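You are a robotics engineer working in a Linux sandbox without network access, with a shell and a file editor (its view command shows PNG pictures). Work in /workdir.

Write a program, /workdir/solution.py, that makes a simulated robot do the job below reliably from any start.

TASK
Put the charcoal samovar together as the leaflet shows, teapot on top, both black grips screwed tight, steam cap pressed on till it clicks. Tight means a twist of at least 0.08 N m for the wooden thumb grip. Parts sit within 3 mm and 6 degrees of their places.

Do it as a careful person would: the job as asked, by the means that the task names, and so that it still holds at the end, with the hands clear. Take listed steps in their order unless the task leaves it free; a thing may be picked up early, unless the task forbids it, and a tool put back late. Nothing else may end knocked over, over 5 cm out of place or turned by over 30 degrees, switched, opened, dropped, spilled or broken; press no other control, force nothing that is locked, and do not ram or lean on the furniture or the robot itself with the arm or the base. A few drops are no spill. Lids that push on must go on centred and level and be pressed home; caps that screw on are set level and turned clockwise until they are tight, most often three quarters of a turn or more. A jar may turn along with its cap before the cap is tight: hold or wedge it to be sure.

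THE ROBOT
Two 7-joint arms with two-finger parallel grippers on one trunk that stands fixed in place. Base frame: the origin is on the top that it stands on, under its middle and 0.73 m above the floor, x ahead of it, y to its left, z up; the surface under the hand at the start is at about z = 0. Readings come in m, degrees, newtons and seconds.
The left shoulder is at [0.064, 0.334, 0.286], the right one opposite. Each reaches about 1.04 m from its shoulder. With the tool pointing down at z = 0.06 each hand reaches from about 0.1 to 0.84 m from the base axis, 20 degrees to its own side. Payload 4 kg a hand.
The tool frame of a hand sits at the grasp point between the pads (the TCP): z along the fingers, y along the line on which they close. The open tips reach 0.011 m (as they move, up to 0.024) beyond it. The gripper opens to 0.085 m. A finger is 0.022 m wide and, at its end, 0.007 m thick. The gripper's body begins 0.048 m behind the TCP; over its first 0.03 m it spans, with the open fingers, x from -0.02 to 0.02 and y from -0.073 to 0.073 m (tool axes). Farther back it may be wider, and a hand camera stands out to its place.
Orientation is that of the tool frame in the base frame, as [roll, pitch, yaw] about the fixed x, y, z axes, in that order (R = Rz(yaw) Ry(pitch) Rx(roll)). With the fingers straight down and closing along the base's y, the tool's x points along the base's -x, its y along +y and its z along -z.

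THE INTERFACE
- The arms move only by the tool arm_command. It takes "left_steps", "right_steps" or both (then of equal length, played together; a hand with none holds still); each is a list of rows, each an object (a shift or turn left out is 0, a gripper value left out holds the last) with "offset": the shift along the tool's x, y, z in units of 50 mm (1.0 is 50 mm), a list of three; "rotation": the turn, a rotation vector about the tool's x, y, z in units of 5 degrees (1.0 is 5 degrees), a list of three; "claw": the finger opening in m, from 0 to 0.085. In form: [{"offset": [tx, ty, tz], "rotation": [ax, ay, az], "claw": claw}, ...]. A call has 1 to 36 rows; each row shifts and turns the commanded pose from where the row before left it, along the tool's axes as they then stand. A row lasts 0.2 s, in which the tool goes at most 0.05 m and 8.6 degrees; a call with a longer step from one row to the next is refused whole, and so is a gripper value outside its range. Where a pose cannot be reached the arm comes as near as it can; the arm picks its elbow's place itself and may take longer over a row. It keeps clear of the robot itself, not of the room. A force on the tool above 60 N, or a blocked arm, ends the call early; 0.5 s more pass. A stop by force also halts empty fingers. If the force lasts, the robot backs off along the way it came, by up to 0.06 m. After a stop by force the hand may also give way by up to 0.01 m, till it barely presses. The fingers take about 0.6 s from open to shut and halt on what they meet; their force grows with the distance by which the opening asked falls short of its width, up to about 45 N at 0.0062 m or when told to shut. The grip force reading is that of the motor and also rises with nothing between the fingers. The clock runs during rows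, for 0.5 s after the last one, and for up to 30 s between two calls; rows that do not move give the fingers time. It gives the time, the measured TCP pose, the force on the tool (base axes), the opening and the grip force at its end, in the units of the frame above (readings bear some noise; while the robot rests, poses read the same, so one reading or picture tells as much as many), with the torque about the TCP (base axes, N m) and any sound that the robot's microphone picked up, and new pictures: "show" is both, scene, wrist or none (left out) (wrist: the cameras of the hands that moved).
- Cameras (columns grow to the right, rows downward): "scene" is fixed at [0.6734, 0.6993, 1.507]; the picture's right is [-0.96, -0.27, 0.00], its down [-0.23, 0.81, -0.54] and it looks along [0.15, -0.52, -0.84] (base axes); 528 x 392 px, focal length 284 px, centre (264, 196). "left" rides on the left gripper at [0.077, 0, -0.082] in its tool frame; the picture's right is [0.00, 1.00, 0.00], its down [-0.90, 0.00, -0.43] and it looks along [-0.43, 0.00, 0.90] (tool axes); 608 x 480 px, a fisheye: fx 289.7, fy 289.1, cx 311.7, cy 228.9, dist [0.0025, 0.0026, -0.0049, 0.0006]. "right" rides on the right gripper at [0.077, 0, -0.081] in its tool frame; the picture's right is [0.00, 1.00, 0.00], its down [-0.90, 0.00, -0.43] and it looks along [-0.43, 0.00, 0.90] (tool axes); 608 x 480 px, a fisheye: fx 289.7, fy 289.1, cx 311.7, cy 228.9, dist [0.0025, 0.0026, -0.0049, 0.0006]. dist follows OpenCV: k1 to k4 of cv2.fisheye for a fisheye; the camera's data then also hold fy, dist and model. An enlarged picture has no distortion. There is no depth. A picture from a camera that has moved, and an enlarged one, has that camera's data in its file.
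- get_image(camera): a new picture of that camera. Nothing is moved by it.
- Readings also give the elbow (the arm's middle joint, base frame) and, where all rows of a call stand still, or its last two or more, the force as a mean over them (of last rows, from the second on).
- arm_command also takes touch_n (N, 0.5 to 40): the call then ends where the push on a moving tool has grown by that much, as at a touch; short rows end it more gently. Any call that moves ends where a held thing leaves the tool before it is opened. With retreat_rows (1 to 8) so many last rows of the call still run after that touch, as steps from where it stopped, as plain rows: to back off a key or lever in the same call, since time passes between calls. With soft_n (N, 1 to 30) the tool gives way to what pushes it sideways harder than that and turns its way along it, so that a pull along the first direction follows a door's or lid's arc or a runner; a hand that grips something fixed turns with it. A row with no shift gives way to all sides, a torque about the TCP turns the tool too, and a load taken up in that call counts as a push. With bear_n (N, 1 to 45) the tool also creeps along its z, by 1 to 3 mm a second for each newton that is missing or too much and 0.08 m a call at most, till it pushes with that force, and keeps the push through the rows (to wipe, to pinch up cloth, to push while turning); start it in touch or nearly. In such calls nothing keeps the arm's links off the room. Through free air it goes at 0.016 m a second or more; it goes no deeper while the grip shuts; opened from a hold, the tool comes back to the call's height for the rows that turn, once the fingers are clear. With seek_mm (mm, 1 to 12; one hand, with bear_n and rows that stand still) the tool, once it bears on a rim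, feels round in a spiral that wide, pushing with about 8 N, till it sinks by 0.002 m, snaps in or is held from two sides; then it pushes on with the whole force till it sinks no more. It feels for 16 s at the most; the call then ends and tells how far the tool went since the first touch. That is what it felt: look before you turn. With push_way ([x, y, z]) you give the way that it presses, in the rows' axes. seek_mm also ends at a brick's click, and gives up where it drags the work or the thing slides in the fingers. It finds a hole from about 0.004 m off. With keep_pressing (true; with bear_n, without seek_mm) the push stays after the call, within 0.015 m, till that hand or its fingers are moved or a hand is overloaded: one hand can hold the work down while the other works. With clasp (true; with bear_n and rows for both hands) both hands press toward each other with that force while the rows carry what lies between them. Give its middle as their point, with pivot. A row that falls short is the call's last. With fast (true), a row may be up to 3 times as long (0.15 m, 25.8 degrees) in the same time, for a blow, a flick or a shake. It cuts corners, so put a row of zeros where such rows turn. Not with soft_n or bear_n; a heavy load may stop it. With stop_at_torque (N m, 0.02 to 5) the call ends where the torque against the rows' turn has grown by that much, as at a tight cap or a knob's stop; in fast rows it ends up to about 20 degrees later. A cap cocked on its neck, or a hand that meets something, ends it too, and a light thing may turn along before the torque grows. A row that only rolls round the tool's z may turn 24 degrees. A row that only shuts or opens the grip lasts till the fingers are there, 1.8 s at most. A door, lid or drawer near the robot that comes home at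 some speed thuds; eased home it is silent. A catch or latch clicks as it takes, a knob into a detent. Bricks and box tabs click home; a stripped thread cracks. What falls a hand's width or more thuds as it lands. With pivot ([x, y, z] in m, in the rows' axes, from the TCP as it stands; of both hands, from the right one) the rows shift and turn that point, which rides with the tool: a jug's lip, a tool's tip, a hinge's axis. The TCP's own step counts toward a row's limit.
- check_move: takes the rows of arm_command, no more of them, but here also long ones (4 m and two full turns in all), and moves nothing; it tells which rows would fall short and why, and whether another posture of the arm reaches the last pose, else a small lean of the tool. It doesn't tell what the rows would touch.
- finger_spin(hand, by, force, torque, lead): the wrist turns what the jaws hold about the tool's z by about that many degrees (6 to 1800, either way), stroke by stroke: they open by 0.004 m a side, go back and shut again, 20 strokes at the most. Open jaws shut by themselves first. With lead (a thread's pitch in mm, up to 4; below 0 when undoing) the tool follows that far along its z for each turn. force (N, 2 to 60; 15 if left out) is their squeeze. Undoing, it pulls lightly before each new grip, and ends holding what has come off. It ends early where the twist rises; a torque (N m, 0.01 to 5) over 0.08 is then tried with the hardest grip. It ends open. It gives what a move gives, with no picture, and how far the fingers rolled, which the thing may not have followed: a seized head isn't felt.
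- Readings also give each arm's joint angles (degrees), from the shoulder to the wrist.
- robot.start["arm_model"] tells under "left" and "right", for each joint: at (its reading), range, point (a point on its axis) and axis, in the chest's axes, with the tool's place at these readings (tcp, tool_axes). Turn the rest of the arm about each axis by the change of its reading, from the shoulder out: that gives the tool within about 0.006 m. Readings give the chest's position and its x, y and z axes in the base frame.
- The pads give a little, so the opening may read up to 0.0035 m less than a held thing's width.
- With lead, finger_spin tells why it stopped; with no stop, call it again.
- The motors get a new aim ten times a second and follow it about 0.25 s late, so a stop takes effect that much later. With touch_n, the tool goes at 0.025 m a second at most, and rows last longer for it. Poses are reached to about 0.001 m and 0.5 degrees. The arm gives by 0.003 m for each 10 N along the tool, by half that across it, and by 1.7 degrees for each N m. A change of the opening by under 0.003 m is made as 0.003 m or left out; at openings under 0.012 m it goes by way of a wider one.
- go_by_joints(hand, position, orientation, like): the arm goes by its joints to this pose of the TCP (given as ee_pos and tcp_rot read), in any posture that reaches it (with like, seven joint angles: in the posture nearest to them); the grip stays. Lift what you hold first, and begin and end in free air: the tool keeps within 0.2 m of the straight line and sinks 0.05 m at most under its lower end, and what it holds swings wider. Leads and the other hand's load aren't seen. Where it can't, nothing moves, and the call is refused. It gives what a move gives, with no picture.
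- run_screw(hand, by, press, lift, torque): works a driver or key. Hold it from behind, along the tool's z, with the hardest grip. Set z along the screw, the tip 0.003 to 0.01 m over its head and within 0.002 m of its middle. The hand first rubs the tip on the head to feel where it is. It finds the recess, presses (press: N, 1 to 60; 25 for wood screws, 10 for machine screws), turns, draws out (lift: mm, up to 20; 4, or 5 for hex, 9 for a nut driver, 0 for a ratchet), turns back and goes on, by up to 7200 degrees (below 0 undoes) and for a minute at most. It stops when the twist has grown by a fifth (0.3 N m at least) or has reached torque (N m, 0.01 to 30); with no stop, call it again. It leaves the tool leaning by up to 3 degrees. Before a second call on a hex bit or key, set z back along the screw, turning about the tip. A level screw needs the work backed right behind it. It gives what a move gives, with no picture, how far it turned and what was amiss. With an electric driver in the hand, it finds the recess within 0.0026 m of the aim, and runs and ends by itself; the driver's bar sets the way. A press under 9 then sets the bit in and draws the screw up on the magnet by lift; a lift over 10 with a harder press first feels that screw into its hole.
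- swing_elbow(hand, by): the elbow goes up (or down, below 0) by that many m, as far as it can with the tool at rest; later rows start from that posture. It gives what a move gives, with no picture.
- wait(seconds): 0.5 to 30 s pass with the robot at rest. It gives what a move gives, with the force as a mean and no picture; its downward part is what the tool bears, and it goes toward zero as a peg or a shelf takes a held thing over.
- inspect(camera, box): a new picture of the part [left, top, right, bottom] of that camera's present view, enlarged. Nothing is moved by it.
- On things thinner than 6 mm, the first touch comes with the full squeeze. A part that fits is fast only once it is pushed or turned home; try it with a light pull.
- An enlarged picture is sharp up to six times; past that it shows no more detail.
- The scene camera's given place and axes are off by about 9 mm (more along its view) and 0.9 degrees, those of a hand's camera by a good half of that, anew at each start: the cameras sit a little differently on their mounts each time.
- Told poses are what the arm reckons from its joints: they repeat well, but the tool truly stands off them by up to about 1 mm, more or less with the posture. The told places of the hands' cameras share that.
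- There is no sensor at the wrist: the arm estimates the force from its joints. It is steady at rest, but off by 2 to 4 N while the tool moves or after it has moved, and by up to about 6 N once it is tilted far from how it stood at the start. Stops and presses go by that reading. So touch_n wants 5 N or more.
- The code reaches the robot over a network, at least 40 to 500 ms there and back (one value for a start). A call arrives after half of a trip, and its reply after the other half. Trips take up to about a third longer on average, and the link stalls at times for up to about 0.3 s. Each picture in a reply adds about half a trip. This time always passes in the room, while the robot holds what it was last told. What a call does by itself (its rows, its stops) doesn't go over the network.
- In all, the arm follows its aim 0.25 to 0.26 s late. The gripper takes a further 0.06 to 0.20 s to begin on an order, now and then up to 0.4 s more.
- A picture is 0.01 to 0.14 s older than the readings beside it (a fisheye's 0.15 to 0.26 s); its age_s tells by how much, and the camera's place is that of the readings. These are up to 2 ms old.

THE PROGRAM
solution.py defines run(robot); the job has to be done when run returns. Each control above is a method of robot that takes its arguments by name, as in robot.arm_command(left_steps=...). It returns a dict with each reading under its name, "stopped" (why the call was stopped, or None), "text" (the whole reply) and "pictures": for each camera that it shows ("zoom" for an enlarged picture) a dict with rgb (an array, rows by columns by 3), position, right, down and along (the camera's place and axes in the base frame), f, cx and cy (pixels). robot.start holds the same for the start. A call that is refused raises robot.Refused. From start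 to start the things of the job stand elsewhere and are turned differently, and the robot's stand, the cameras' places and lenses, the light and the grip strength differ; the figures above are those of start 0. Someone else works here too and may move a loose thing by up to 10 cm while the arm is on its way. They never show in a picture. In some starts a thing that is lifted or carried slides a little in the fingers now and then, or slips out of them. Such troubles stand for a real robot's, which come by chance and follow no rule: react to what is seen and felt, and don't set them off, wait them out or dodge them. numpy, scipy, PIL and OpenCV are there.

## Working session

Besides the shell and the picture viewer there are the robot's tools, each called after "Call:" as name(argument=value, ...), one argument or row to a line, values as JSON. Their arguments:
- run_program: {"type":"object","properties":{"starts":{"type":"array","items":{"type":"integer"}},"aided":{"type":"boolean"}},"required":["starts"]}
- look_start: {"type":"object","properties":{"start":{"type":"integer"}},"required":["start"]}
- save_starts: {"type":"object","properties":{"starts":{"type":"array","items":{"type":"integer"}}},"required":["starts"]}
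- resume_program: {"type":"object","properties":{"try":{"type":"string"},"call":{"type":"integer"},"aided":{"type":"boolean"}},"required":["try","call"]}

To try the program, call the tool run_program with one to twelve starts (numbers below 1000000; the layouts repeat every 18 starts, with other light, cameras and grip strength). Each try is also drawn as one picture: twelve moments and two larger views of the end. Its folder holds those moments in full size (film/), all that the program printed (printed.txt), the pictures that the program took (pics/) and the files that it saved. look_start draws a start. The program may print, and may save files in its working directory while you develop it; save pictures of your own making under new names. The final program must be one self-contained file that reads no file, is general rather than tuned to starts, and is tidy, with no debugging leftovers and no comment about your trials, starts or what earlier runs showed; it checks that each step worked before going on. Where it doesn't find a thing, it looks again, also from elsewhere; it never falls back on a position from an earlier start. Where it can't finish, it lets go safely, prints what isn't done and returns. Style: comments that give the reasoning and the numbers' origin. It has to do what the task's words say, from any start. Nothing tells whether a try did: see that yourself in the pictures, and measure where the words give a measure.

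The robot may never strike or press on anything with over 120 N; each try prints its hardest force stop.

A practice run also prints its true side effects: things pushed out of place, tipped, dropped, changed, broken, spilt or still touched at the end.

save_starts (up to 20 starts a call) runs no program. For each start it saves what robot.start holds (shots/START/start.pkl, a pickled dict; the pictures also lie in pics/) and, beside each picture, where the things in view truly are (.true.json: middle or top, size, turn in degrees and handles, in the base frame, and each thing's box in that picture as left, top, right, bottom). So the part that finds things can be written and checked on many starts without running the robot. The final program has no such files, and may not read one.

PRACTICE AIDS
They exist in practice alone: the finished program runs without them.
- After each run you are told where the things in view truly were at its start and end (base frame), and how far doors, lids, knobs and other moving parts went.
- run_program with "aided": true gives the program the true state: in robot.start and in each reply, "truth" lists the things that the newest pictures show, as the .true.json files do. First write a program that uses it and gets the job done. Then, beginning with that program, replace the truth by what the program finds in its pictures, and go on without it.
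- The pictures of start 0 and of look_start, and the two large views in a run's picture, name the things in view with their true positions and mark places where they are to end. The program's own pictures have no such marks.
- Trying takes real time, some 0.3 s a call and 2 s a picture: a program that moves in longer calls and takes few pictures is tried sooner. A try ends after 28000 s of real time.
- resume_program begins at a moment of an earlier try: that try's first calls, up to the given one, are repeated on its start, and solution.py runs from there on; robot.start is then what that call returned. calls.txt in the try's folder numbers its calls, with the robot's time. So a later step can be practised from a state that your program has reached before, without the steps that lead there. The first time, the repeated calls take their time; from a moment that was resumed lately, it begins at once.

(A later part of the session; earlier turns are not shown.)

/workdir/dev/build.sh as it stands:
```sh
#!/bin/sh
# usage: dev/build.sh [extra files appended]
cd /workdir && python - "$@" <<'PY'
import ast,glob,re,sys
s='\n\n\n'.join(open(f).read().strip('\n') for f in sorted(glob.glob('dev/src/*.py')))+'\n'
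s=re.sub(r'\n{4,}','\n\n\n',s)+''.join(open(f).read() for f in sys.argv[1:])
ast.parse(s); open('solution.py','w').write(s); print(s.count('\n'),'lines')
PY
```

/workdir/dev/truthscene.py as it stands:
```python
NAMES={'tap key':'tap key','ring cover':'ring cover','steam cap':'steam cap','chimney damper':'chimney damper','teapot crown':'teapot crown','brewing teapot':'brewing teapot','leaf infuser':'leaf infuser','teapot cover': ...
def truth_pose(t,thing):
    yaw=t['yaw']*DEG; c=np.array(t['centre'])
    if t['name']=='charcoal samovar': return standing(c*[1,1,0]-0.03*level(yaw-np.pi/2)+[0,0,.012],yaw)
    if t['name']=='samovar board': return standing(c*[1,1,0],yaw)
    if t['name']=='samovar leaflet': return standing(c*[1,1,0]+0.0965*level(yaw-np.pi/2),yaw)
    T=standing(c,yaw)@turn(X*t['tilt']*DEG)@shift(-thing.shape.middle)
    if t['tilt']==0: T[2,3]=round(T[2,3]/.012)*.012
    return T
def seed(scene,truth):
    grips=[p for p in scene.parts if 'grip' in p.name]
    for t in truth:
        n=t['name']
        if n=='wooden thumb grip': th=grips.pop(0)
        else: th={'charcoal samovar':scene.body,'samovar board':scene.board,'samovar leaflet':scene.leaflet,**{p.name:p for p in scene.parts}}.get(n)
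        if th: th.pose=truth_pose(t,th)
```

```bash
cd /workdir && awk 'length>120' solution.py; cat dev/hooks.py | head -150; cat dev/lim.py; dev/build.sh dev/truthscene.py dev/hooks.py dev/lim.py dev/e45.py
```

```text
        ease = [sum(np.minimum(arm.strain(tool_pose(p, heading(p - arm.shoulder))), 9) for p in (spots + 0.03 * Z, seat))


# ======== development hooks
import pickle, time, traceback
np.set_printoptions(precision=2, suppress=True, linewidth=200)
_LOG=open('log.txt','w'); _print=print
def print(*a): _print(*a,file=_LOG,flush=True)
_N=[0]; _T0=time.process_time()
def draw(view,shape,pose,im=None,sp=6):
    im=view.rgb.copy() if im is None else im
    p,px,ac,l,o=view.outline(shape,inverse(view.camera)@pose,sp)
    if len(p):
        s,off=view.crossings(px,ac,3); g=(s*np.exp(-.5*off**2)).max(1)
        for q,k in zip(px,g): cv2.circle(im,(int(q[0]*8),int(q[1]*8)),8,(0,255,0) if k>.4 else (255,0,255),-1,cv2.LINE_AA,3)
    return im
def keep(name,view,shape=None,pose=None,**extra):
    _N[0]+=1; n='%03d_%s'%(_N[0],name.replace(' ','_'))
    im=view.rgb if shape is None else draw(view,shape,pose)
    cv2.imwrite(n+'.jpg',im[...,::-1],[cv2.IMWRITE_JPEG_QUALITY,88])
    pickle.dump(dict(png=cv2.imencode('.png',view.rgb)[1],free=cv2.imencode('.png',view.free)[1],told=view.told,camera=view.camera,f=view.f,centre=view.centre,pose=pose,dist=view.dist,scale=view.scale,**extra),open(n+'.pkl','wb'))
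    return n
def delta(a,b,shape=None):
    d=inverse(a)@b
    if shape is not None: m=shift(shape.middle[2]*Z); d=inverse(m)@d@m
    return '%s %s'%(np.round(d[:3,3]*1e3,1),np.round(rotation_vector(d)/DEG,1))
def T_(J): return 't%.0f'%_START[1].last['time']
def tr(J,thing,pose):
    T=_START[1].last.get('truth')
    c=[t for t in T or () if t['name']==thing.name or 'grip' in t['name'] and 'grip' in thing.name or t['name']=='charcoal samovar' and thing.name=='samovar body']
    if not c: return ''
    m=carry(pose,min(thing.members,key=lambda t:t.name!=thing.name).shape.middle); t=min(c,key=lambda t:np.linalg.norm(m-t['centre']))
    if thing.name=='samovar body': return ' TRUE %s %.0f'%(np.round((pose-truth_pose(t,thing))[:2,3]*1e3,1),wrap(heading(pose[:3,0])-t['yaw']*DEG)/DEG)
    return ' TRUE %s tilt %.0f/%d'%(np.round((m-t['centre'])*1e3),angle_between(pose[:3,2],Z)/DEG,t['tilt'])+('' if thing.round else ' dyaw %.0f'%(wrap(heading(pose[:3,0])-t['yaw']*DEG)/DEG))
def ctx(J): return dict(things=[(t.name,t.pose) for t in (*J.things(),J.board) if t.pose is not None],held=[(a.load.name,a.pose@a.held) for a in J.arms if a.load],truth=_START[1].last.get('truth'))
def wrapm(cls,name):
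    old=getattr(cls,name)
    def deco(f):
        setattr(cls,name,lambda *a,**k:f(old,*a,**k))
    return deco
@wrapm(Eyes,'refit')
def _(old,self,thing,views,pose,allowed,reach=0.0,pivot=None):
    m=old(self,thing,views,pose,allowed,reach,pivot)
    ns=[keep(('held_' if pivot is not None else '')+thing.name,v,thing.shape,m.pose,prior=pose,pivot=pivot,allowed=allowed,share=m.share,**ctx(self)) for v in views]
    d=delta(pose,m.pose,thing.shape) if pivot is None else delta(pivot,m.pose@inverse(pose)@pivot)
    print('  %s sh %.2f len %.0f d %s%s'%(ns[0],m.share,m.length,d,tr(self,thing,m.pose)))
    return m
@wrapm(Eyes,'check_load')
def _(old,self,arm):
    h=arm.held; old(self,arm)
    if not alike(h,arm.held,2*MM,3*DEG): print('  LOAD MOVED',delta(h,arm.held),tr(self,arm.load,arm.pose@arm.held))
@wrapm(Arm,'look')
def _(old,self,point,radius):
    v=old(self,point,radius); _START[2]=v; return v
@wrapm(Arm,'glance')
def _(old,self):
    v=old(self); keep('glance_'+self.side,v); return v
@wrapm(Finder,'recognise')
def _(old,self,thing,view,point):
    m=old(self,thing,view,point); view.__dict__.setdefault('rec',[]).append((m.merit,thing,m)); return m
@wrapm(Finder,'identify')
def _(old,self,arm,point):
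    c=ctx(self); r0=old(self,arm,point); r=r0 and r0.pose is not None; v=_START[2]; rec=sorted(v.rec,key=lambda r:-r[0]); _,th,m=rec[0]
    n=keep('spot',v,th.shape,m.pose,point=point,**c)
    print('  %s %s %s %s%s'%(T_(self),n,'FOUND' if r else 'none %s'%point,' | '.join('%s %.2f %.0f'%(t.name[-10:],m.share,k) for k,t,m in rec[:2] if k>0),tr(self,th,m.pose) if r else ''))
    return r0
@wrapm(Finder,'examine')
def _(old,self,arm,part):
    p=part.pose; c=ctx(self)
    try: old(self,arm,part)
    finally:
        v=_START[2]; m=v.rec[0][2]; n=keep('examine_'+part.name,v,part.shape,p if part.pose is None else part.pose,prior=p,**c)
        print('  %s anew %.2f %.0f'%(n,m.share,m.merit),'GONE' if part.pose is None else 'd '+delta(p,part.pose,part.shape)+tr(self,part,part.pose))
@wrapm(Arm,'note')
def _(old,self,reply):
    extra=[k+': '+str(v) for k,v in reply.items() if k in('heard','fingers rolled')]
    r=reply['stopped']
    if (r and 'changed by' not in r) or extra: print('    t',reply['time'],self.side,'STOP',(r or '')[:90],extra,'F',reply[self.side+'_ft_force'],'op',reply[self.side+'_opening'])
    return old(self,reply)
@wrapm(Arm,'sink')
def _(old,self,tool,high,low,pace,force):
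    r=old(self,tool,high,low,pace,force); print('  sink',r,np.round((self.pose-tool)[:3,3]*1e3,1),'F',self.reply[self.side+'_ft_force'],'op %.1f'%(self.opening*1e3)); return r
@wrapm(Planner,'plan')
def _(old,self,part):
    p=old(self,part)
    if not p: print(T_(self),'NO PLAN',part.name); return p
    T=part.pose@p.grasp
    print('%s cpu %.0f PLAN %s %s cost %.2f w %.0f lean %.0f tip %s %s'%(T_(self),time.process_time()-_T0,part.name,p.arm.side,p.cost,p.width*1e3,lean_of(T)/DEG,np.round(carry(p.grasp,[0,0,tip_reach(p.width)])*1e3),'HOLE' if not p.target else 'seat' if p.target.is_seat else 'REST'))
    return p
@wrapm(Planner,'slanted_ways')
def _(old,self,part):
    w=old(self,part); print('  slanted',len(w),[(a.side,round(lean_of(t)/DEG),x) for a,t,x in w[:3]]); return w
@wrapm(Scene,'reach')
def _(old,self,arm,goal,onward=()):
    r=old(self,arm,goal,onward)
    if not r: print('  NO REACH',arm.side,goal[:3,3],np.round(arm.posture(goal),2))
    return r
@wrapm(Arm,'lift_elbow')
def _(old,self):
    e=np.array(self.reply[self.side+'_elbow']); t=self.reply['time']; old(self)
    if self.reply['time']>t: print('  elbow',self.side,e,'->',np.array(self.reply[self.side+'_elbow']),'lean %.0f'%(lean_of(self.pose)/DEG))
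@wrapm(Arm,'unwind')
def _(old,self): print('  unwind',self.side); old(self)
@wrapm(Job,'misfit')
def _(old,self,part,pose):
    r=old(self,part,pose); print('  MISFIT %s aside %.1f up %.1f ang %.1f due %.1f'%(part.name,r[0]*1e3,r[1]*1e3,r[2]/DEG,apart(pose[:3,3],part.due()[:3,3])*1e3)); return r
@wrapm(Job,'advance')
def _(old,self,part):
    save_state(self,part.name); print(T_(self),'call',_CALLS[0],'ADVANCE',part.name); old(self,part)
@wrapm(Job,'get_bearings')
def _(old,self):
    if not restore(self): old(self); save_state(self,'bearings'); print(T_(self),'bearings, fix',[delta(np.eye(4),a.fix) for a in self.arms],[delta(truth_pose(t,None),th.pose) for th in (self.board,self.leaflet) for t in _START[0].get('truth',()) if t['name']=='samovar '+th.name])
def save_state(J,tag):
    st=dict(fix=[a.fix for a in J.arms],things={t.name:{k:getattr(t,k,None) for k in('pose','mounted','fast','doubted','last_seen','strokes')} for t in (J.body,*J.parts,J.board,J.peg,J.leaflet)},calls=_CALLS[0],start={k:v for k,v in _START[0].items() if k!='pictures'},lens={a.side:{**a.lens,'rgb':a.lens['rgb'].shape} for a in J.arms})
    pickle.dump(st,open('state_%03d_%s.pkl'%(_CALLS[0],tag.replace(' ','_')),'wb'))
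_CALLS=[0]; _START=[None]*3
class Counted:
    def __init__(s,robot):
        s.r=robot; s.start=robot.start; s.Refused=robot.Refused
        if 'STATE' in globals():
            s.start={**STATE['start'],**robot.start,'pictures':{k:{**v,'rgb':np.zeros(v['rgb'],np.uint8)} for k,v in STATE['lens'].items()}}; _CALLS[0]=STATE['calls']
        _START[0]=s.last=s.start; _START[1]=s
    def __getattr__(s,n):
        f=getattr(s.r,n)
        def g(**k):
            _CALLS[0]+=1; r=f(**k)
            if 'time' in r: s.last=r
            return r
        return g
@wrapm(Scene,'step_back')
def _(old,self):
    if 'STATE' not in globals(): old(self)
@wrapm(Job,'persist')
def _(old,self,name,step):
    names=[p.name for p in self.parts]
    if not('STATE' in globals() and name in names[:-1] and self.parts[names.index(name)+1].mounted): old(self,name,step)
def restore(J):
    if 'STATE' not in globals(): return False
    for a,f in zip(J.arms,STATE['fix']): a.fix=f; a.note(_START[0])
    for t in (J.body,*J.parts,J.board,J.peg,J.leaflet): t.__dict__.update(STATE['things'][t.name]); t.fast=t.__dict__.pop('done',None) or getattr(t,'fast',False)
    return True
_run=run
def run(robot):
    try: _run(Counted(robot))
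    except Exception: print(traceback.format_exc()[-2500:])
    finally: print('END',T_(0),'cpu %.0f'%(time.process_time()-_T0)); _print([l[:150] for l in open('log.txt').read().splitlines()[-2:]])
# ---- watchdog
class Enough(BaseException): pass
LIMITS=dict(time=1700,troubles=6,until=None,advances=99)
_old_print=print
def print(*a):
LIMITS.update(troubles=12,time=2400)
2480 lines
```

Call:
run_program(
  starts=[0,2,7,8],
  aided=true,
)

```text
start 0: the program ran to its end; ended at 2314 s after 1267 calls; force stops 0; side effects: sv cover on the floor; picture: runs/070_start0/film.png
truly, at the start (base frame, m): charcoal samovar middle [0.456, -0.102, 0.112], turned 135.0 degrees; tap key middle [0.663, -0.082, 0.042], turned -48.0 degrees; ring cover middle [0.615, -0.321, 0.025], turned -44.0 degrees; chimney damper middle [0.732, -0.212, 0.025], turned -117.0 degrees; teapot crown middle [0.595, 0.001, 0.035], turned -75.0 degrees; brewing teapot middle [0.218, -0.003, 0.045], turned 83.0 degrees; leaf infuser middle [0.187, 0.269, 0.031], turned -49.0 degrees; teapot cover middle [0.367, 0.19, 0.027], turned -37.0 degrees; wooden thumb grip middle [0.617, -0.129, 0.025], turned -60.0 degrees; wooden thumb grip middle [0.7, -0.109, 0.025], turned -17.0 degrees; steam cap middle [0.67, -0.2, 0.021], turned -177.0 degrees; samovar leaflet middle [0.35, -0.463, 0.133], turned 147.0 degrees; samovar board middle [0.48, -0.078, 0.018], turned 135.0 degrees
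truly, at the end (base frame, m): charcoal samovar middle [0.456, -0.102, 0.112], turned 135.0 degrees; tap key middle [0.504, -0.053, 0.12], turned -45.0 degrees; ring cover middle [0.434, -0.125, 0.184], turned 135.0 degrees; teapot crown middle [0.434, -0.124, 0.22], turned -10.0 degrees; brewing teapot middle [0.435, -0.125, 0.27], turned 134.0 degrees; leaf infuser middle [0.433, -0.124, 0.285], turned -48.0 degrees; wooden thumb grip middle [0.473, -0.164, 0.196], turned -89.0 degrees; wooden thumb grip middle [0.395, -0.086, 0.196], turned -67.0 degrees; steam cap middle [0.473, -0.086, 0.192], turned -178.0 degrees; samovar leaflet middle [0.35, -0.463, 0.133], turned 147.0 degrees
['The samovar is put together.', 'END t2314 cpu 746']

start 2: the program ran to its end; ended at 2399 s after 1291 calls; force stops 0; side effects: sv cover broken; picture: runs/070_start2/film.png
truly, at the start (base frame, m): charcoal samovar middle [0.481, -0.018, 0.112], turned -135.0 degrees; tap key middle [0.711, -0.121, 0.042], turned 109.0 degrees; ring cover middle [0.583, -0.26, 0.025], turned -161.0 degrees; chimney damper middle [0.777, -0.362, 0.025], turned 165.0 degrees; teapot crown middle [0.143, 0.205, 0.035], turned -70.0 degrees; brewing teapot middle [0.211, 0.063, 0.045], turned -131.0 degrees; leaf infuser middle [0.302, -0.073, 0.031], turned 59.0 degrees; teapot cover middle [0.417, 0.252, 0.021], turned -149.0 degrees; wooden thumb grip middle [0.747, -0.202, 0.025], turned 49.0 degrees; steam cap middle [0.621, -0.471, 0.009], turned -144.0 degrees; samovar leaflet middle [0.378, -0.471, 0.133], turned 145.0 degrees; samovar board middle [0.456, -0.039, 0.018], turned 135.0 degrees
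truly, at the end (base frame, m): charcoal samovar middle [0.481, -0.018, 0.112], turned -135.0 degrees; tap key middle [0.432, 0.03, 0.12], turned -135.0 degrees; ring cover middle [0.503, -0.039, 0.184], turned -130.0 degrees; teapot crown middle [0.503, -0.041, 0.22], turned -133.0 degrees; brewing teapot middle [0.503, -0.041, 0.27], turned -143.0 degrees; leaf infuser middle [0.503, -0.041, 0.285], turned 23.0 degrees; wooden thumb grip middle [0.538, 0.003, 0.196], turned 113.0 degrees; wooden thumb grip middle [0.468, -0.082, 0.196], turned -82.0 degrees; steam cap middle [0.461, -0.004, 0.192], turned 84.0 degrees; samovar board middle [0.456, -0.039, 0.018], turned 135.0 degrees
['teapot cover: the fingers did not close on it', 'END t2399 cpu 669']

start 7: the program ran to its end; ended at 3003 s after 1688 calls; force stops 0; side effects: sv cover on the floor; picture: runs/070_start7/film.png
truly, at the start (base frame, m): charcoal samovar middle [0.488, -0.152, 0.112], turned -141.0 degrees; tap key middle [0.658, -0.022, 0.042], turned -120.0 degrees; ring cover middle [0.636, -0.306, 0.025], turned 133.0 degrees; chimney damper middle [0.673, -0.468, 0.025], turned 66.0 degrees; teapot crown middle [0.235, 0.14, 0.035], turned -166.0 degrees; brewing teapot middle [0.315, -0.023, 0.045], turned 155.0 degrees; leaf infuser middle [0.44, 0.216, 0.031], turned -135.0 degrees; teapot cover middle [0.548, 0.053, 0.027], turned 76.0 degrees; wooden thumb grip middle [0.803, -0.21, 0.025], turned 106.0 degrees; wooden thumb grip middle [0.866, -0.277, 0.025], turned 174.0 degrees; steam cap middle [0.723, -0.101, 0.021], turned -95.0 degrees; samovar leaflet middle [0.447, -0.474, 0.133], turned 130.0 degrees; samovar board middle [0.515, -0.097, 0.018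], turned 133.0 degrees
truly, at the end (base frame, m): charcoal samovar middle [0.488, -0.152, 0.112], turned -141.0 degrees; tap key middle [0.445, -0.099, 0.12], turned -141.0 degrees; ring cover middle [0.507, -0.177, 0.184], turned -142.0 degrees; teapot crown middle [0.507, -0.176, 0.22], turned 100.0 degrees; brewing teapot middle [0.508, -0.175, 0.27], turned -141.0 degrees; leaf infuser middle [0.507, -0.174, 0.285], turned -141.0 degrees; wooden thumb grip middle [0.464, -0.211, 0.196], turned 121.0 degrees; wooden thumb grip middle [0.55, -0.142, 0.196], turned -179.0 degrees; samovar leaflet middle [0.447, -0.474, 0.133], turned 130.0 degrees; samovar board middle [0.515, -0.097, 0.018], turned 133.0 degrees
['  t2990 783_spot none [0.51 0.26 0.02] ', 'END t3003 cpu 1098']

start 8: the program ran to its end; ended at 3002 s after 1685 calls; force stops 0; side effects: none; picture: runs/070_start8/film.png
truly, at the start (base frame, m): charcoal samovar middle [0.429, -0.067, 0.112], turned 134.0 degrees; tap key middle [0.392, -0.283, 0.008], turned 129.0 degrees; ring cover middle [0.598, -0.215, 0.025], turned -147.0 degrees; chimney damper middle [0.796, -0.335, 0.025], turned 166.0 degrees; teapot crown middle [0.434, 0.157, 0.035], turned 45.0 degrees; brewing teapot middle [0.23, 0.012, 0.045], turned 139.0 degrees; leaf infuser middle [0.306, 0.09, 0.031], turned 36.0 degrees; teapot cover middle [0.153, 0.168, 0.027], turned 59.0 degrees; wooden thumb grip middle [0.694, -0.289, 0.025], turned -100.0 degrees; wooden thumb grip middle [0.737, -0.381, 0.025], turned 127.0 degrees; steam cap middle [0.63, -0.056, 0.021], turned -123.0 degrees; samovar leaflet middle [0.365, -0.49, 0.133], turned 128.0 degrees; samovar board middle [0.454,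 -0.044, 0.018], turned 134.0 degrees
truly, at the end (base frame, m): charcoal samovar middle [0.429, -0.067, 0.112], turned 134.0 degrees; tap key middle [0.478, -0.019, 0.12], turned -45.0 degrees; ring cover middle [0.407, -0.088, 0.184], turned 135.0 degrees; chimney damper middle [0.407, -0.089, 0.217], turned 160.0 degrees; teapot crown middle [0.202, -0.316, 0.027], turned -89.0 degrees; brewing teapot middle [0.23, 0.012, 0.045], turned 139.0 degrees; leaf infuser middle [0.306, 0.09, 0.031], turned 36.0 degrees; teapot cover middle [0.153, 0.168, 0.027], turned 59.0 degrees; wooden thumb grip middle [0.445, -0.128, 0.196], turned -70.0 degrees; wooden thumb grip middle [0.368, -0.049, 0.196], turned 85.0 degrees; steam cap middle [0.446, -0.05, 0.192], turned -135.0 degrees; samovar leaflet middle [0.365, -0.49, 0.133], turned 128.0 degrees
['  unwind left', 'END t3002 cpu 1136']
```

```bash
cd /workdir; for s in 0 2 7 8; do echo "=== $s"; grep -E "DROP|oncover|^[a-z ]+: |ADVANCE|FOUND|Not done|together" runs/070_start$s/log.txt | awk 'NR>11' | cut -c1-220; done
```

```text
=== 0
t203 call 97 ADVANCE tap key
t248 call 123 ADVANCE ring cover
t291 call 147 ADVANCE left thumb grip
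t329 call 171 ADVANCE left thumb grip
t463 call 214 ADVANCE right thumb grip
t492 call 231 == DROP right thumb grip [27.81  3.26  0.  ]
right thumb grip: dropped
t499 call 237 ADVANCE right thumb grip
   t566 096_oncover True [(np.float64(0.85), 364), (np.float64(0.85), 355), (np.float64(0.38), 33), (np.float64(0.37), 25), (np.float64(0.37), 22), (np.float64(0.36), 17)] 
t615 call 307 ADVANCE right thumb grip
t742 call 350 ADVANCE steam cap
t771 call 367 == DROP steam cap [  2.06 -27.2    0.  ]
steam cap: dropped
t778 call 373 ADVANCE steam cap
   t838 132_oncover True [(np.float64(0.72), 222), (np.float64(0.42), 66), (np.float64(0.52), 47), (np.float64(0.37), 12), (np.float64(0.34), 4), (np.float64(0.35), 4)] 
t886 call 441 ADVANCE steam cap
t953 call 484 ADVANCE chimney damper
t983 call 500 == DROP chimney damper [-35.47  32.24   0.  ]
chimney damper: dropped
t990 call 506 ADVANCE chimney damper
  t1002 164_spot FOUND ney damper 0.66 561 TRUE [-1. -0.  0.] tilt 133/133
chimney damper: it is no longer where it was
t1092 call 552 ADVANCE chimney damper
  t1096 173_spot FOUND ney damper 0.85 647 TRUE [-0. -0. -0.] tilt 0/0
t1134 call 579 ADVANCE teapot crown
t1162 call 595 == DROP teapot crown [35.03  7.84  0.  ]
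teapot crown: dropped
t1170 call 601 ADVANCE teapot crown
  t1173 190_spot FOUND apot crown 0.62 636 TRUE [ 0. -0.  0.] tilt 80/80
t1213 call 623 ADVANCE teapot crown
t1252 call 646 ADVANCE brewing teapot
t1304 call 676 ADVANCE leaf infuser
t1350 call 700 ADVANCE teapot cover
t1379 call 716 == DROP teapot cover [ 38.57 -11.35   0.  ]
teapot cover: dropped
t1386 call 722 ADVANCE teapot cover
   t1505 258_oncover False [(np.float64(0.57), 84), (np.float64(0.53), 84), (np.float64(0.7), 82), (np.float64(0.66), 81), (np.float64(0.72), 81), (np.float64(0.95), 66)]  TRUE [ 117. -557.  913.] tilt 134/0
   t1664 333_oncover True [(np.float64(0.83), 163), (np.float64(0.82), 157), (np.float64(0.73), 135), (np.float64(0.56), 128), (np.float64(0.69), 121), (np.float64(0.54), 96)]  TRUE [  96. -584.  923.] tilt 96/0
teapot cover: it is no longer where it was
t1696 call 901 ADVANCE teapot cover
   t1808 372_oncover False [(np.float64(0.89), 102), (np.float64(0.68), 88), (np.float64(0.66), 88), (np.float64(0.69), 81), (np.float64(0.41), 56), (np.float64(0.8), 38)]  TRUE [ 159. -557.  924.] tilt 62/0
   t1991 441_oncover False [(np.float64(0.75), 98), (np.float64(0.63), 82), (np.float64(0.66), 78), (np.float64(0.66), 75), (np.float64(0.75), 65), (np.float64(0.79), 53)] 
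   t2254 572_oncover False [(np.float64(0.79), 76), (np.float64(0.44), 73), (np.float64(0.98), 66), (np.float64(0.67), 63), (np.float64(0.39), 60), (np.float64(0.95), 59)] 
teapot cover: it is not found anywhere else, so it is looked for on its seat
t2276 call 1242 ADVANCE teapot cover
The samovar is put together.
=== 2
t156 call 76 ADVANCE tap key
t200 call 100 ADVANCE ring cover
t241 call 126 ADVANCE left thumb grip
t278 call 150 ADVANCE left thumb grip
t406 call 193 ADVANCE right thumb grip
t435 call 210 == DROP right thumb grip [20.66 -3.75  0.  ]
right thumb grip: dropped
t442 call 216 ADVANCE right thumb grip
   t513 090_oncover True [(np.float64(0.79), 326), (np.float64(0.78), 325), (np.float64(0.78), 321), (np.float64(0.37), 31), (np.float64(0.36), 19), (np.float64(0.39), 17)]  TRUE [-0. -0. -0.] tilt 0/0
t561 call 292 ADVANCE right thumb grip
t688 call 335 ADVANCE steam cap
t720 call 351 ADVANCE steam cap
steam cap: the hand cannot bring it to its place as it is held
steam cap: the right arm was stopped (stopped in row 3 (right hand): the held thing left the tool; the commanded pose is now the measured one)
t747 call 367 ADVANCE steam cap
  t751 111_spot FOUND steam cap 0.79 196 TRUE [-1. -1. -0.] tilt 91/90
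t781 call 387 ADVANCE steam cap
t808 call 404 == DROP steam cap [20.88  3.31  0.  ]
steam cap: dropped
t816 call 410 ADVANCE steam cap
   t870 136_oncover True [(np.float64(0.72), 216), (np.float64(0.5), 105), (np.float64(0.42), 59), (np.float64(0.49), 40), (np.float64(0.41), 36), (np.float64(0.35), 10)]  TRUE [ 0. -0. -0.] tilt 0/0
t921 call 472 ADVANCE steam cap
t993 call 516 ADVANCE chimney damper
t1026 call 535 == DROP chimney damper [-12.61 -44.18   0.  ]
chimney damper: dropped
t1035 call 541 ADVANCE chimney damper
   t1121 189_oncover True [(np.float64(0.88), 692), (np.float64(0.88), 689), (np.float64(0.88), 688), (np.float64(0.88), 679), (np.float64(0.43), 72), (0, 0)]  TRUE [-1. -0. -0.] tilt 0/0
t1174 call 626 ADVANCE teapot crown
t1203 call 642 == DROP teapot crown [-29.16  34.93   0.  ]
teapot crown: dropped
t1211 call 648 ADVANCE teapot crown
  t1235 216_spot FOUND apot crown 0.68 669 TRUE [-0. -1.  0.] tilt 79/80
t1283 call 691 ADVANCE teapot crown
t1322 call 715 ADVANCE brewing teapot
t1364 call 743 ADVANCE leaf infuser
leaf infuser: the fingers did not close on it
t1402 call 764 ADVANCE leaf infuser
leaf infuser: it is no longer where it was
t1412 call 770 ADVANCE leaf infuser
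  t1416 248_spot FOUND af infuser 0.88 1105 TRUE [-1. -1. -0.] tilt 0/0
t1467 call 797 ADVANCE teapot cover
teapot cover: it is no longer where it was
t1483 call 805 ADVANCE teapot cover
  t1487 260_spot FOUND apot cover 0.87 781 TRUE [-1. -0. -0.] tilt 0/0
t1517 call 825 == DROP teapot cover [38.41 18.59  0.  ]
teapot cover: dropped
t1524 call 831 ADVANCE teapot cover
   t1593 280_oncover True [(np.float64(0.64), 187), (np.float64(0.64), 164), (np.float64(0.61), 155), (np.float64(0.62), 151), (np.float64(0.6), 150), (np.float64(0.61), 142)]  TRUE [-22903.   9651.  60937.] tilt 94/85
teapot cover: it is no longer where it was
t1625 call 875 ADVANCE teapot cover
   t1708 303_oncover True [(np.float64(0.72), 201), (np.float64(0.72), 192), (np.float64(0.78), 159), (np.float64(0.8), 156), (np.float64(0.79), 141), (np.float64(0.53), 134)]  TRUE [-22838.   9679.  60938.] tilt 81/85
teapot cover: it was not drawn out
t1797 call 947 ADVANCE teapot cover
   t1900 318_oncover False [(np.float64(0.98), 91), (np.float64(0.71), 80), (np.float64(0.88), 56), (np.float64(0.58), 54), (np.float64(0.45), 48), (np.float64(0.95), 37)]  TRUE [-22866.   9630.  60938.] tilt 57/85
   t2060 370_oncover False [(np.float64(0.66), 106), (np.float64(0.8), 101), (np.float64(0.71), 87), (np.float64(0.57), 77), (np.float64(0.83), 76), (np.float64(0.8), 72)]  TRUE [-22836.   9592.  60939.] tilt 79/85
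   t2303 494_oncover False [(np.float64(0.71), 80), (np.float64(0.58), 76), (np.float64(0.67), 72), (np.float64(0.47), 43), (np.float64(0.93), 25), (0, 0)]  TRUE [-22830.   9691.  60935.] tilt 44/85
teapot cover: it is not found anywhere else, so it is looked for on its seat
t2326 call 1246 ADVANCE teapot cover
teapot cover: it sits 0.9 mm aside, -2.7 mm high and 0 degrees askew
t2343 call 1261 ADVANCE teapot cover
teapot cover: the fingers did not close on it
t2364 call 1273 ADVANCE teapot cover
teapot cover: the fingers did not close on it
t2385 call 1285 ADVANCE teapot cover
teapot cover: the fingers did not close on it
=== 7
t245 call 122 ADVANCE tap key
t289 call 148 ADVANCE ring cover
t330 call 177 ADVANCE left thumb grip
t363 call 201 ADVANCE left thumb grip
t509 call 246 ADVANCE right thumb grip
t535 call 263 == DROP right thumb grip [25.12 -7.75  0.  ]
right thumb grip: dropped
t541 call 269 ADVANCE right thumb grip
   t602 124_oncover True [(np.float64(0.8), 274), (np.float64(0.8), 272), (np.float64(0.8), 272), (np.float64(0.37), 25), (np.float64(0.36), 15), (np.float64(0.34), 2)] 
t645 call 343 ADVANCE right thumb grip
t795 call 386 ADVANCE steam cap
t822 call 403 == DROP steam cap [26.21  0.43  0.  ]
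steam cap: dropped
t830 call 409 ADVANCE steam cap
   t904 168_oncover True [(np.float64(0.72), 205), (np.float64(0.52), 51), (np.float64(0.45), 46), (np.float64(0.44), 40), (np.float64(0.42), 35), (np.float64(0.38), 30)] 
t950 call 492 ADVANCE steam cap
t1021 call 535 ADVANCE chimney damper
t1049 call 552 == DROP chimney damper [-15.24  40.36   0.  ]
chimney damper: dropped
t1057 call 558 ADVANCE chimney damper
  t1060 198_spot FOUND ney damper 0.70 574 TRUE [ 1. -0.  0.] tilt 134/134
t1096 call 580 ADVANCE chimney damper
t1140 call 606 ADVANCE teapot crown
t1168 call 624 == DROP teapot crown [11.77 43.8   0.  ]
teapot crown: dropped
t1174 call 630 ADVANCE teapot crown
  t1178 221_spot FOUND apot crown 0.56 372 TRUE [-0. -0.  1.] tilt 78/80
t1218 call 658 ADVANCE brewing teapot
brewing teapot: it is no longer where it was
t1234 call 664 ADVANCE brewing teapot
  t1237 233_spot FOUND ing teapot 0.68 843 TRUE [-0. -1. -0.] tilt 0/0 dyaw -0
brewing teapot: the hand cannot bring it to its place as it is held
t1293 call 693 ADVANCE brewing teapot
brewing teapot: the fingers met something on the way down
t1319 call 704 ADVANCE brewing teapot
brewing teapot: the hand cannot bring it to its place as it is held
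t1362 call 726 ADVANCE brewing teapot
t1420 call 756 ADVANCE leaf infuser
t1462 call 779 ADVANCE teapot cover
teapot cover: it is no longer where it was
t1473 call 785 ADVANCE teapot cover
  t1512 277_spot FOUND apot cover 0.86 758 TRUE [ 0. -1. -0.] tilt 0/0
t1542 call 826 == DROP teapot cover [34.17 26.44  0.  ]
teapot cover: dropped
t1549 call 832 ADVANCE teapot cover
   t1628 311_oncover True [(np.float64(0.62), 204), (np.float64(0.6), 195), (np.float64(0.59), 192), (np.float64(0.6), 177), (np.float64(0.62), 170), (np.float64(0.58), 160)]  TRUE [-1705.   649.   925.] tilt 85/139
teapot cover: it is no longer where it was
t1662 call 895 ADVANCE teapot cover
   t1754 331_oncover False [(np.float64(0.97), 61), (np.float64(0.72), 42), (np.float64(0.73), 41), (np.float64(0.74), 36), (np.float64(0.4), 28), (np.float64(0.51), 25)]  TRUE [-1698.   647.   925.] tilt 60/139
   t1923 382_oncover False [(np.float64(0.88), 70), (np.float64(0.64), 67), (np.float64(0.94), 64), (np.float64(0.8), 58), (np.float64(0.79), 36), (np.float64(0.59), 34)]  TRUE [-1770.   628.   924.] tilt 54/139
  t1986 410_spot FOUND apot cover 0.57 335 TRUE [-1630.   347.   732.] tilt 131/139
teapot cover: it is no longer where it was
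t1999 call 1070 ADVANCE teapot cover
   t2097 429_oncover False [(np.float64(0.51), 92), (np.float64(0.97), 82), (np.float64(0.67), 74), (np.float64(0.93), 71), (np.float64(0.8), 70), (np.float64(0.99), 57)]  TRUE [-1669.   663.   914.] tilt 178/139
   t2259 491_oncover False [(np.float64(0.82), 109), (np.float64(0.92), 81), (np.float64(0.92), 78), (np.float64(0.73), 77), (np.float64(0.83), 76), (np.float64(0.99), 68)]  TRUE [-1719.   680.   921.] tilt 41/139
   t2436 611_oncover True [(np.float64(0.6), 187), (np.float64(0.58), 179), (np.float64(0.55), 163), (np.float64(0.48), 142), (np.float64(0.85), 140), (np.float64(0.64), 139)]  TRUE [-1704.   651.   925.] tilt 84/139
teapot cover: it is no longer where it was
t2469 call 1368 ADVANCE teapot cover
   t2578 649_oncover False [(np.float64(0.44), 62), (np.float64(0.81), 41), (np.float64(0.77), 35), (np.float64(0.57), 29), (np.float64(0.51), 13), (np.float64(0.34), 3)]  TRUE [-1773.   643.   925.] tilt 62/139
   t2731 707_oncover True [(np.float64(0.77), 192), (np.float64(0.76), 181), (np.float64(0.76), 177), (np.float64(0.89), 112), (np.float64(0.7), 110), (np.float64(0.63), 103)]  TRUE [-1715.   635.   924.] tilt 95/139
teapot cover: it is no longer where it was
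t2765 call 1538 ADVANCE teapot cover
   t2843 739_oncover True [(np.float64(0.79), 163), (np.float64(0.79), 153), (np.float64(0.65), 127), (np.float64(0.64), 123), (np.float64(0.55), 121), (np.float64(0.92), 110)]  TRUE [-1741.   713.   925.] tilt 69/139
  t2920 755_spot FOUND apot cover 0.60 509 TRUE [-1688.  1036.   753.] tilt 95/139
teapot cover: no grasp is within reach
t2926 call 1633 ADVANCE teapot cover
teapot cover: it is no longer where it was
t2943 call 1641 ADVANCE teapot cover
=== 8
t179 call 92 ADVANCE tap key
t224 call 111 ADVANCE tap key
t277 call 139 ADVANCE tap key
t322 call 167 ADVANCE ring cover
t363 call 196 ADVANCE left thumb grip
t399 call 220 ADVANCE left thumb grip
t533 call 265 ADVANCE right thumb grip
t562 call 282 == DROP right thumb grip [ -4.39 -21.54   0.  ]
right thumb grip: dropped
t570 call 288 ADVANCE right thumb grip
   t628 113_oncover True [(np.float64(0.88), 382), (np.float64(0.88), 371), (np.float64(0.88), 369), (np.float64(0.35), 12), (np.float64(0.35), 9), (0, 0)]  TRUE [-78.  60.  -0.] tilt 0/0
t671 call 362 ADVANCE right thumb grip
t796 call 405 ADVANCE steam cap
t828 call 424 == DROP steam cap [-26.57   5.67   0.  ]
steam cap: dropped
t836 call 430 ADVANCE steam cap
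   t899 150_oncover True [(np.float64(0.76), 265), (np.float64(0.6), 71), (np.float64(0.47), 49), (np.float64(0.4), 30), (np.float64(0.37), 18), (np.float64(0.38), 15)] 
t944 call 498 ADVANCE steam cap
t1011 call 542 ADVANCE chimney damper
t1042 call 562 == DROP chimney damper [-19.95  32.39   0.  ]
chimney damper: dropped
t1049 call 568 ADVANCE chimney damper
   t1123 200_oncover True [(np.float64(0.68), 502), (np.float64(0.68), 495), (np.float64(0.67), 489), (np.float64(0.4), 61), (np.float64(0.38), 41), (0, 0)] 
t1173 call 644 ADVANCE teapot crown
t1200 call 661 == DROP teapot crown [-32.37 -19.22   0.  ]
teapot crown: dropped
t1207 call 667 ADVANCE teapot crown
  t1211 218_spot FOUND apot crown 0.59 210 TRUE [ 77. 250.  13.] tilt 87/80
teapot crown: it is no longer where it was
t1233 call 682 ADVANCE teapot crown
  t1237 222_spot FOUND apot crown 0.58 257 TRUE [ 54. 273.  14.] tilt 87/80
teapot crown: it is no longer where it was
t1253 call 693 ADVANCE teapot crown
  t1257 228_spot FOUND apot crown 0.61 243 TRUE [ 49. 278.  14.] tilt 87/80
teapot crown: it is no longer where it was
t1277 call 707 ADVANCE teapot crown
   t1387 248_oncover False [(np.float64(0.42), 145), (np.float64(0.42), 138), (np.float64(0.41), 123), (np.float64(0.4), 109), (np.float64(0.43), 98), (np.float64(0.41), 42)]  TRUE [215. 176. 184.] tilt 53/80
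  t1410 250_spot FOUND apot crown 0.61 217 TRUE [ 22. 303.  14.] tilt 90/80
  t1431 252_spot FOUND ing teapot 0.76 1031 TRUE [-1.  1. -0.] tilt 0/0 dyaw -0
   t1523 278_oncover False [(np.float64(0.42), 135), (np.float64(0.37), 50), (0, 0), (0, 0), (0, 0), (0, 0)]  TRUE [163. 174. 185.] tilt 87/80
  t1561 288_spot FOUND apot crown 0.61 334 TRUE [ 25. 299.  15.] tilt 91/80
teapot crown: no grasp is within reach
t1566 call 846 ADVANCE teapot crown
  t1586 291_spot FOUND ing teapot 0.69 877 TRUE [-1.  1. -0.] tilt 0/0 dyaw -0
   t1682 317_oncover False [(np.float64(0.37), 53), (0, 0), (0, 0), (0, 0), (0, 0), (0, 0)]  TRUE [261. 187. 177.] tilt 73/80
  t1705 325_spot FOUND apot crown 0.61 291 TRUE [ 23. 302.  14.] tilt 91/80
teapot crown: no grasp is within reach
t1718 call 920 ADVANCE teapot crown
  t1739 328_spot FOUND ing teapot 0.73 1006 TRUE [-1.  0. -0.] tilt 0/0 dyaw -0
   t1857 352_oncover False [(np.float64(0.4), 49), (np.float64(0.34), 3), (np.float64(0.33), 1), (0, 0), (0, 0), (0, 0)]  TRUE [137. 175. 183.] tilt 80/80
  t1912 370_spot FOUND apot crown 0.68 407 TRUE [ 27. 299.  14.] tilt 90/80
teapot crown: no grasp is within reach
t1916 call 1011 ADVANCE teapot crown
  t1939 373_spot FOUND ing teapot 0.76 1099 TRUE [-2.  1. -0.] tilt 0/0 dyaw -0
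  t1976 392_spot FOUND apot crown 0.59 166 TRUE [443. 366.   1.] tilt 76/80
teapot crown: no grasp is within reach
t1991 call 1051 ADVANCE teapot crown
teapot crown: it is no longer where it was
t2007 call 1059 ADVANCE teapot crown
   t2104 420_oncover False [(0, 0), (0, 0), (0, 0), (0, 0), (0, 0), (0, 0)]  TRUE [261. 255. 189.] tilt 0/80
   t2266 482_oncover False [(np.float64(0.37), 62), (np.float64(0.35), 24), (np.float64(0.35), 19), (0, 0), (0, 0), (0, 0)]  TRUE [167. 272. 188.] tilt 98/80
   t2525 613_oncover False [(np.float64(0.37), 51), (np.float64(0.38), 46), (np.float64(0.37), 40), (np.float64(0.35), 21), (np.float64(0.34), 9), (np.float64(0.34), 4)]  TRUE [200. 170. 188.] tilt 59/80
teapot crown: it is not found anywhere else, so it is looked for on its seat
t2546 call 1395 ADVANCE teapot crown
teapot crown: it is not seen on its seat
t2560 call 1412 ADVANCE teapot crown
   t2642 636_oncover False [(0, 0), (0, 0), (0, 0), (0, 0), (0, 0), (0, 0)]  TRUE [261. 255. 189.] tilt 0/80
   t2806 695_oncover False [(np.float64(0.52), 113), (np.float64(0.41), 78), (np.float64(0.38), 41), (np.float64(0.37), 39), (np.float64(0.35), 28), (np.float64(0.36), 25)]  TRUE [149. 161. 185.] tilt 87/80
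  t2937 766_spot FOUND apot crown 0.62 217 TRUE [ 51. 273.  14.] tilt 91/80
teapot crown: it is no longer where it was
t2987 call 1674 ADVANCE teapot crown
  t2990 770_spot FOUND apot crown 0.60 278 TRUE [ 52. 275.  14.] tilt 89/80
```

View /workdir/runs/070_start0/film.png

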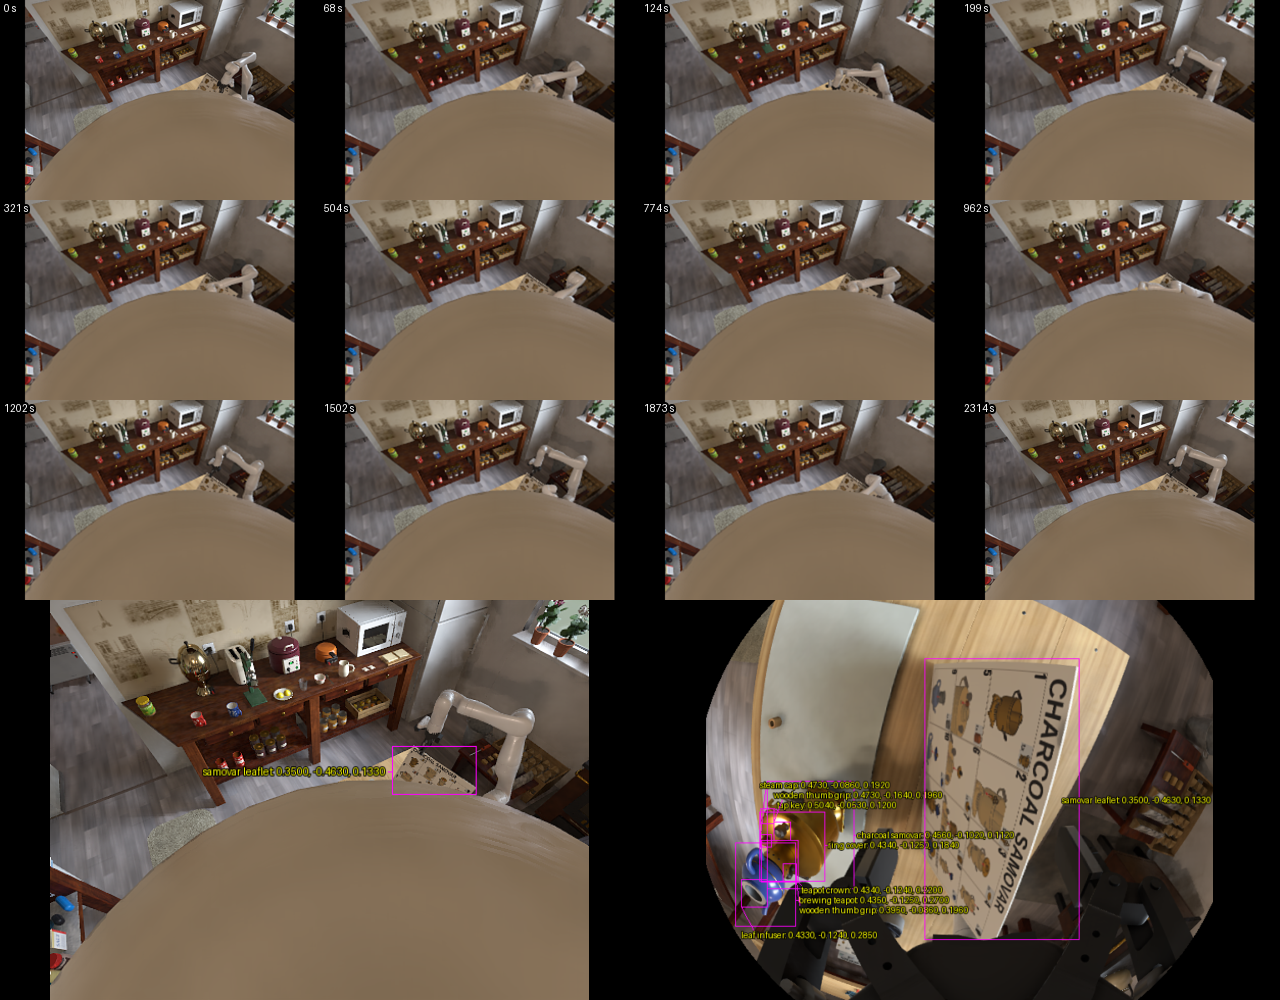

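```bash
cd /workdir; tail -12 runs/070_start0/log.txt | cut -c1-200; echo; grep -A12 "t2326 call 1246" runs/070_start2/log.txt | cut -c1-200; echo; grep -h -B1 "MISFIT teapot cover" runs/04*/log.txt runs/05*/log.txt runs/06*/log.txt 2>/dev/null | grep " sh " | cut -c1-150; grep -A8 "t2546 call 1395" runs/070_start8/log.txt | cut -c1-200; ls runs/070_start0 | tail -30 | head -12; ls runs/070_start0/*teapot_cover*.jpg | tail -4
```

```text
  573_samovar_body sh 0.51 len 696 d [ 0.4 -0.   0. ] [ 0.  0. -0.] TRUE [-1.  -1.3] 0
t2276 call 1242 ADVANCE teapot cover
  574_teapot_cover sh 0.39 len 1126 d [-0.2  0.5 -2.1] [-0.9 -0.2  0. ]
  MISFIT teapot cover aside 0.4 up -2.1 ang 0.9 due 0.9
  576_teapot_cover sh 0.39 len 1419 d [-0.5  0.4 -1.8] [-0.3  0.5  0. ]
  MISFIT teapot cover aside 0.7 up -1.8 ang 0.6 due 0.5
  578_samovar_body sh 0.55 len 1187 d [-0.3  0.1  0. ] [0.  0.  0.1] TRUE [-0.9 -1.5] 0
  579_brewing_teapot sh 0.59 len 2319 d [0.  0.3 0. ] [ 0.   0.  -0.5] TRUE [-1.  1. -0.] tilt 0/0 dyaw 0
  581_samovar_body sh 0.55 len 985 d [-0.2 -0.3  0. ] [ 0.   0.  -0.1] TRUE [-0.5 -1.5] 0
  582_tap_key sh 0.58 len 790 d [0.6 0.1 0. ] [ 0.   0.  -0.1] TRUE [-1. -1. -0.] tilt 0/0 dyaw -180
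The samovar is put together.
END t2314 cpu 746

t2326 call 1246 ADVANCE teapot cover
  496_teapot_cover sh 0.57 len 1697 d [ 0.8  0.8 -2.5] [-0.1  0.3 -0. ] TRUE [-22843.   9638.  61037.] tilt 0/85
  MISFIT teapot cover aside 1.0 up -2.5 ang 0.3 due 0.8
  498_teapot_cover sh 0.50 len 1590 d [ 0.7  0.6 -2.7] [ 0.1  0.3 -0. ] TRUE [-22843.   9638.  61037.] tilt 0/85
  MISFIT teapot cover aside 0.9 up -2.7 ang 0.3 due 0.7
  500_teapot_cover sh 0.61 len 1745 d [ 0.8  0.5 -2.7] [ 0.1 -0.1 -0. ] TRUE [-22843.   9638.  61037.] tilt 0/85
  MISFIT teapot cover aside 0.9 up -2.7 ang 0.1 due 0.6
  MISFIT teapot cover aside 0.9 up -2.7 ang 0.1 due 0.6
teapot cover: it sits 0.9 mm aside, -2.7 mm high and 0 degrees askew
  502_samovar_body sh 0.45 len 873 d [-0.  0.  0.] [ 0.  0. -0.] TRUE [ 0.4 -1.2] 0
t2343 call 1261 ADVANCE teapot cover
t2343 cpu 664 PLAN teapot cover right cost 1.63 w 14 lean 0 tip [ 0. -0. 18.] seat
  503_examine_teapot_cover anew 0.00 -0 d [0.2 0.2 0.2] [ 0. -0.  0.] TRUE [-22843.   9638.  61037.] tilt 0/85

  155_teapot_cover sh 0.70 len 2380 d [0.7 0.3 1. ] [ 0. -0. -0.] TRUE [1. 1. 0.] tilt 0/0
  155_teapot_cover sh 0.70 len 2325 d [-0.6  0.1  0.5] [ 0.4  0.2 -0. ] TRUE [-0.  0. -0.] tilt 0/0
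  181_teapot_cover sh 0.73 len 2523 d [ 0.  -0.3  0.8] [-0.  -0.1 -0. ] TRUE [ 0. -0. -0.] tilt 0/0
  220_teapot_cover sh 0.86 len 3117 d [ 0.5 -0.2 -0.2] [-0.2  0.1 -0. ] TRUE [ 0. -0. -1.] tilt 0/0
  146_teapot_cover sh 0.67 len 2211 d [-0.5 -0.1 -0.1] [-0.3  0.4 -0. ] TRUE [ 0.  0. -2.] tilt 0/0
  161_teapot_cover sh 0.85 len 3062 d [-0.2  0.6  0.4] [-0.2  0.  -0. ] TRUE [-1.  1. -0.] tilt 0/0
  141_teapot_cover sh 0.78 len 2725 d [ 0.1 -0.6  0.2] [ 0.1  0.  -0. ] TRUE [-0. -0. -0.] tilt 0/0
  140_teapot_cover sh 0.79 len 2679 d [ 0.2  0.3 -0.1] [-0.2  0.2 -0. ] TRUE [ 0.  1. -1.] tilt 0/0
  147_teapot_cover sh 0.75 len 2528 d [ 0.4 -0.2  0.4] [-0.2 -0.1 -0. ] TRUE [ 1. -2. -1.] tilt 0/0
  113_teapot_cover sh 0.78 len 2748 d [ 0.5  0.1 -0.5] [-0.2  0.1  0. ] TRUE [ 0.  0. -1.] tilt 0/0
  142_teapot_cover sh 0.69 len 2337 d [ 0.5 -0.6  0.5] [ 0.1 -0.3  0. ] TRUE [ 0.  0. -0.] tilt 0/0
  150_teapot_cover sh 0.78 len 2632 d [-0.2 -0.1  0.6] [-0.2  0.2 -0. ] TRUE [ 1. -1. -0.] tilt 0/0
  166_teapot_cover sh 0.83 len 2822 d [ 0.2 -0.2 -0. ] [ 0.2  0.1 -0. ] TRUE [ 1. -0. -1.] tilt 0/0
  141_teapot_cover sh 0.75 len 2534 d [-0.1 -0.4  0.3] [ 0.1  0.  -0. ] TRUE [-0. -0. -0.] tilt 0/0
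  139_teapot_cover sh 0.74 len 2712 d [-0.1  0.4  0.7] [-0.2 -0.1 -0. ] TRUE [-0.  0. -0.] tilt 0/0
  167_teapot_cover sh 0.77 len 2586 d [-0.6  0.3  0.7] [-0.1  0.1 -0. ] TRUE [-1. -1. -0.] tilt 0/0
  153_teapot_cover sh 0.73 len 2461 d [-0.3 -0.3  0.5] [0.5 0.4 0. ] TRUE [ 0.  0. -0.] tilt 0/0
  147_teapot_cover sh 0.50 len 1805 d [0.3 0.3 0.2] [-0.2 -0.   0. ] TRUE [ 1.  2. -0.] tilt 0/0
  020_teapot_cover sh 0.80 len 2964 d [-0.7 -0.6  0.8] [0. 0. 0.] TRUE [-1. -0. -0.] tilt 0/0
t2546 call 1395 ADVANCE teapot crown
  615_teapot_crown sh 0.09 len 612 d [ 0.  -0.   0.2] [0.1 0.1 0. ] TRUE [205. 227. 193.] tilt 0/80
  617_teapot_crown sh 0.09 len 565 d [-0.2 -0.5  0.1] [-1.2  1.  -0. ] TRUE [205. 227. 193.] tilt 2/80
  619_teapot_crown sh 0.09 len 642 d [ 0.1 -1.1  1.5] [-1.1  1.7 -0. ] TRUE [206. 228. 194.] tilt 2/80
teapot crown: it is not seen on its seat
  621_samovar_body sh 0.70 len 1240 d [0.  0.1 0. ] [ 0.   0.  -0.1] TRUE [-0.5 -1.3] 0
t2560 call 1412 ADVANCE teapot crown
  t2568 624_spot none [ 0.23 -0.03  0.02] 
  t2601 631_spot none [0.11 0.19 0.02] apot crown 0.40 85
state_045_bearings.pkl
state_097_tap_key.pkl
state_1059_search.pkl
state_1231_search.pkl
state_123_ring_cover.pkl
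state_1242_teapot_cover.pkl
state_147_left_thumb_grip.pkl
state_171_left_thumb_grip.pkl
state_214_right_thumb_grip.pkl
state_237_right_thumb_grip.pkl
state_281_search.pkl
state_307_right_thumb_grip.pkl
runs/070_start0/574_teapot_cover.jpg
runs/070_start0/575_teapot_cover.jpg
runs/070_start0/576_teapot_cover.jpg
runs/070_start0/577_teapot_cover.jpg
```

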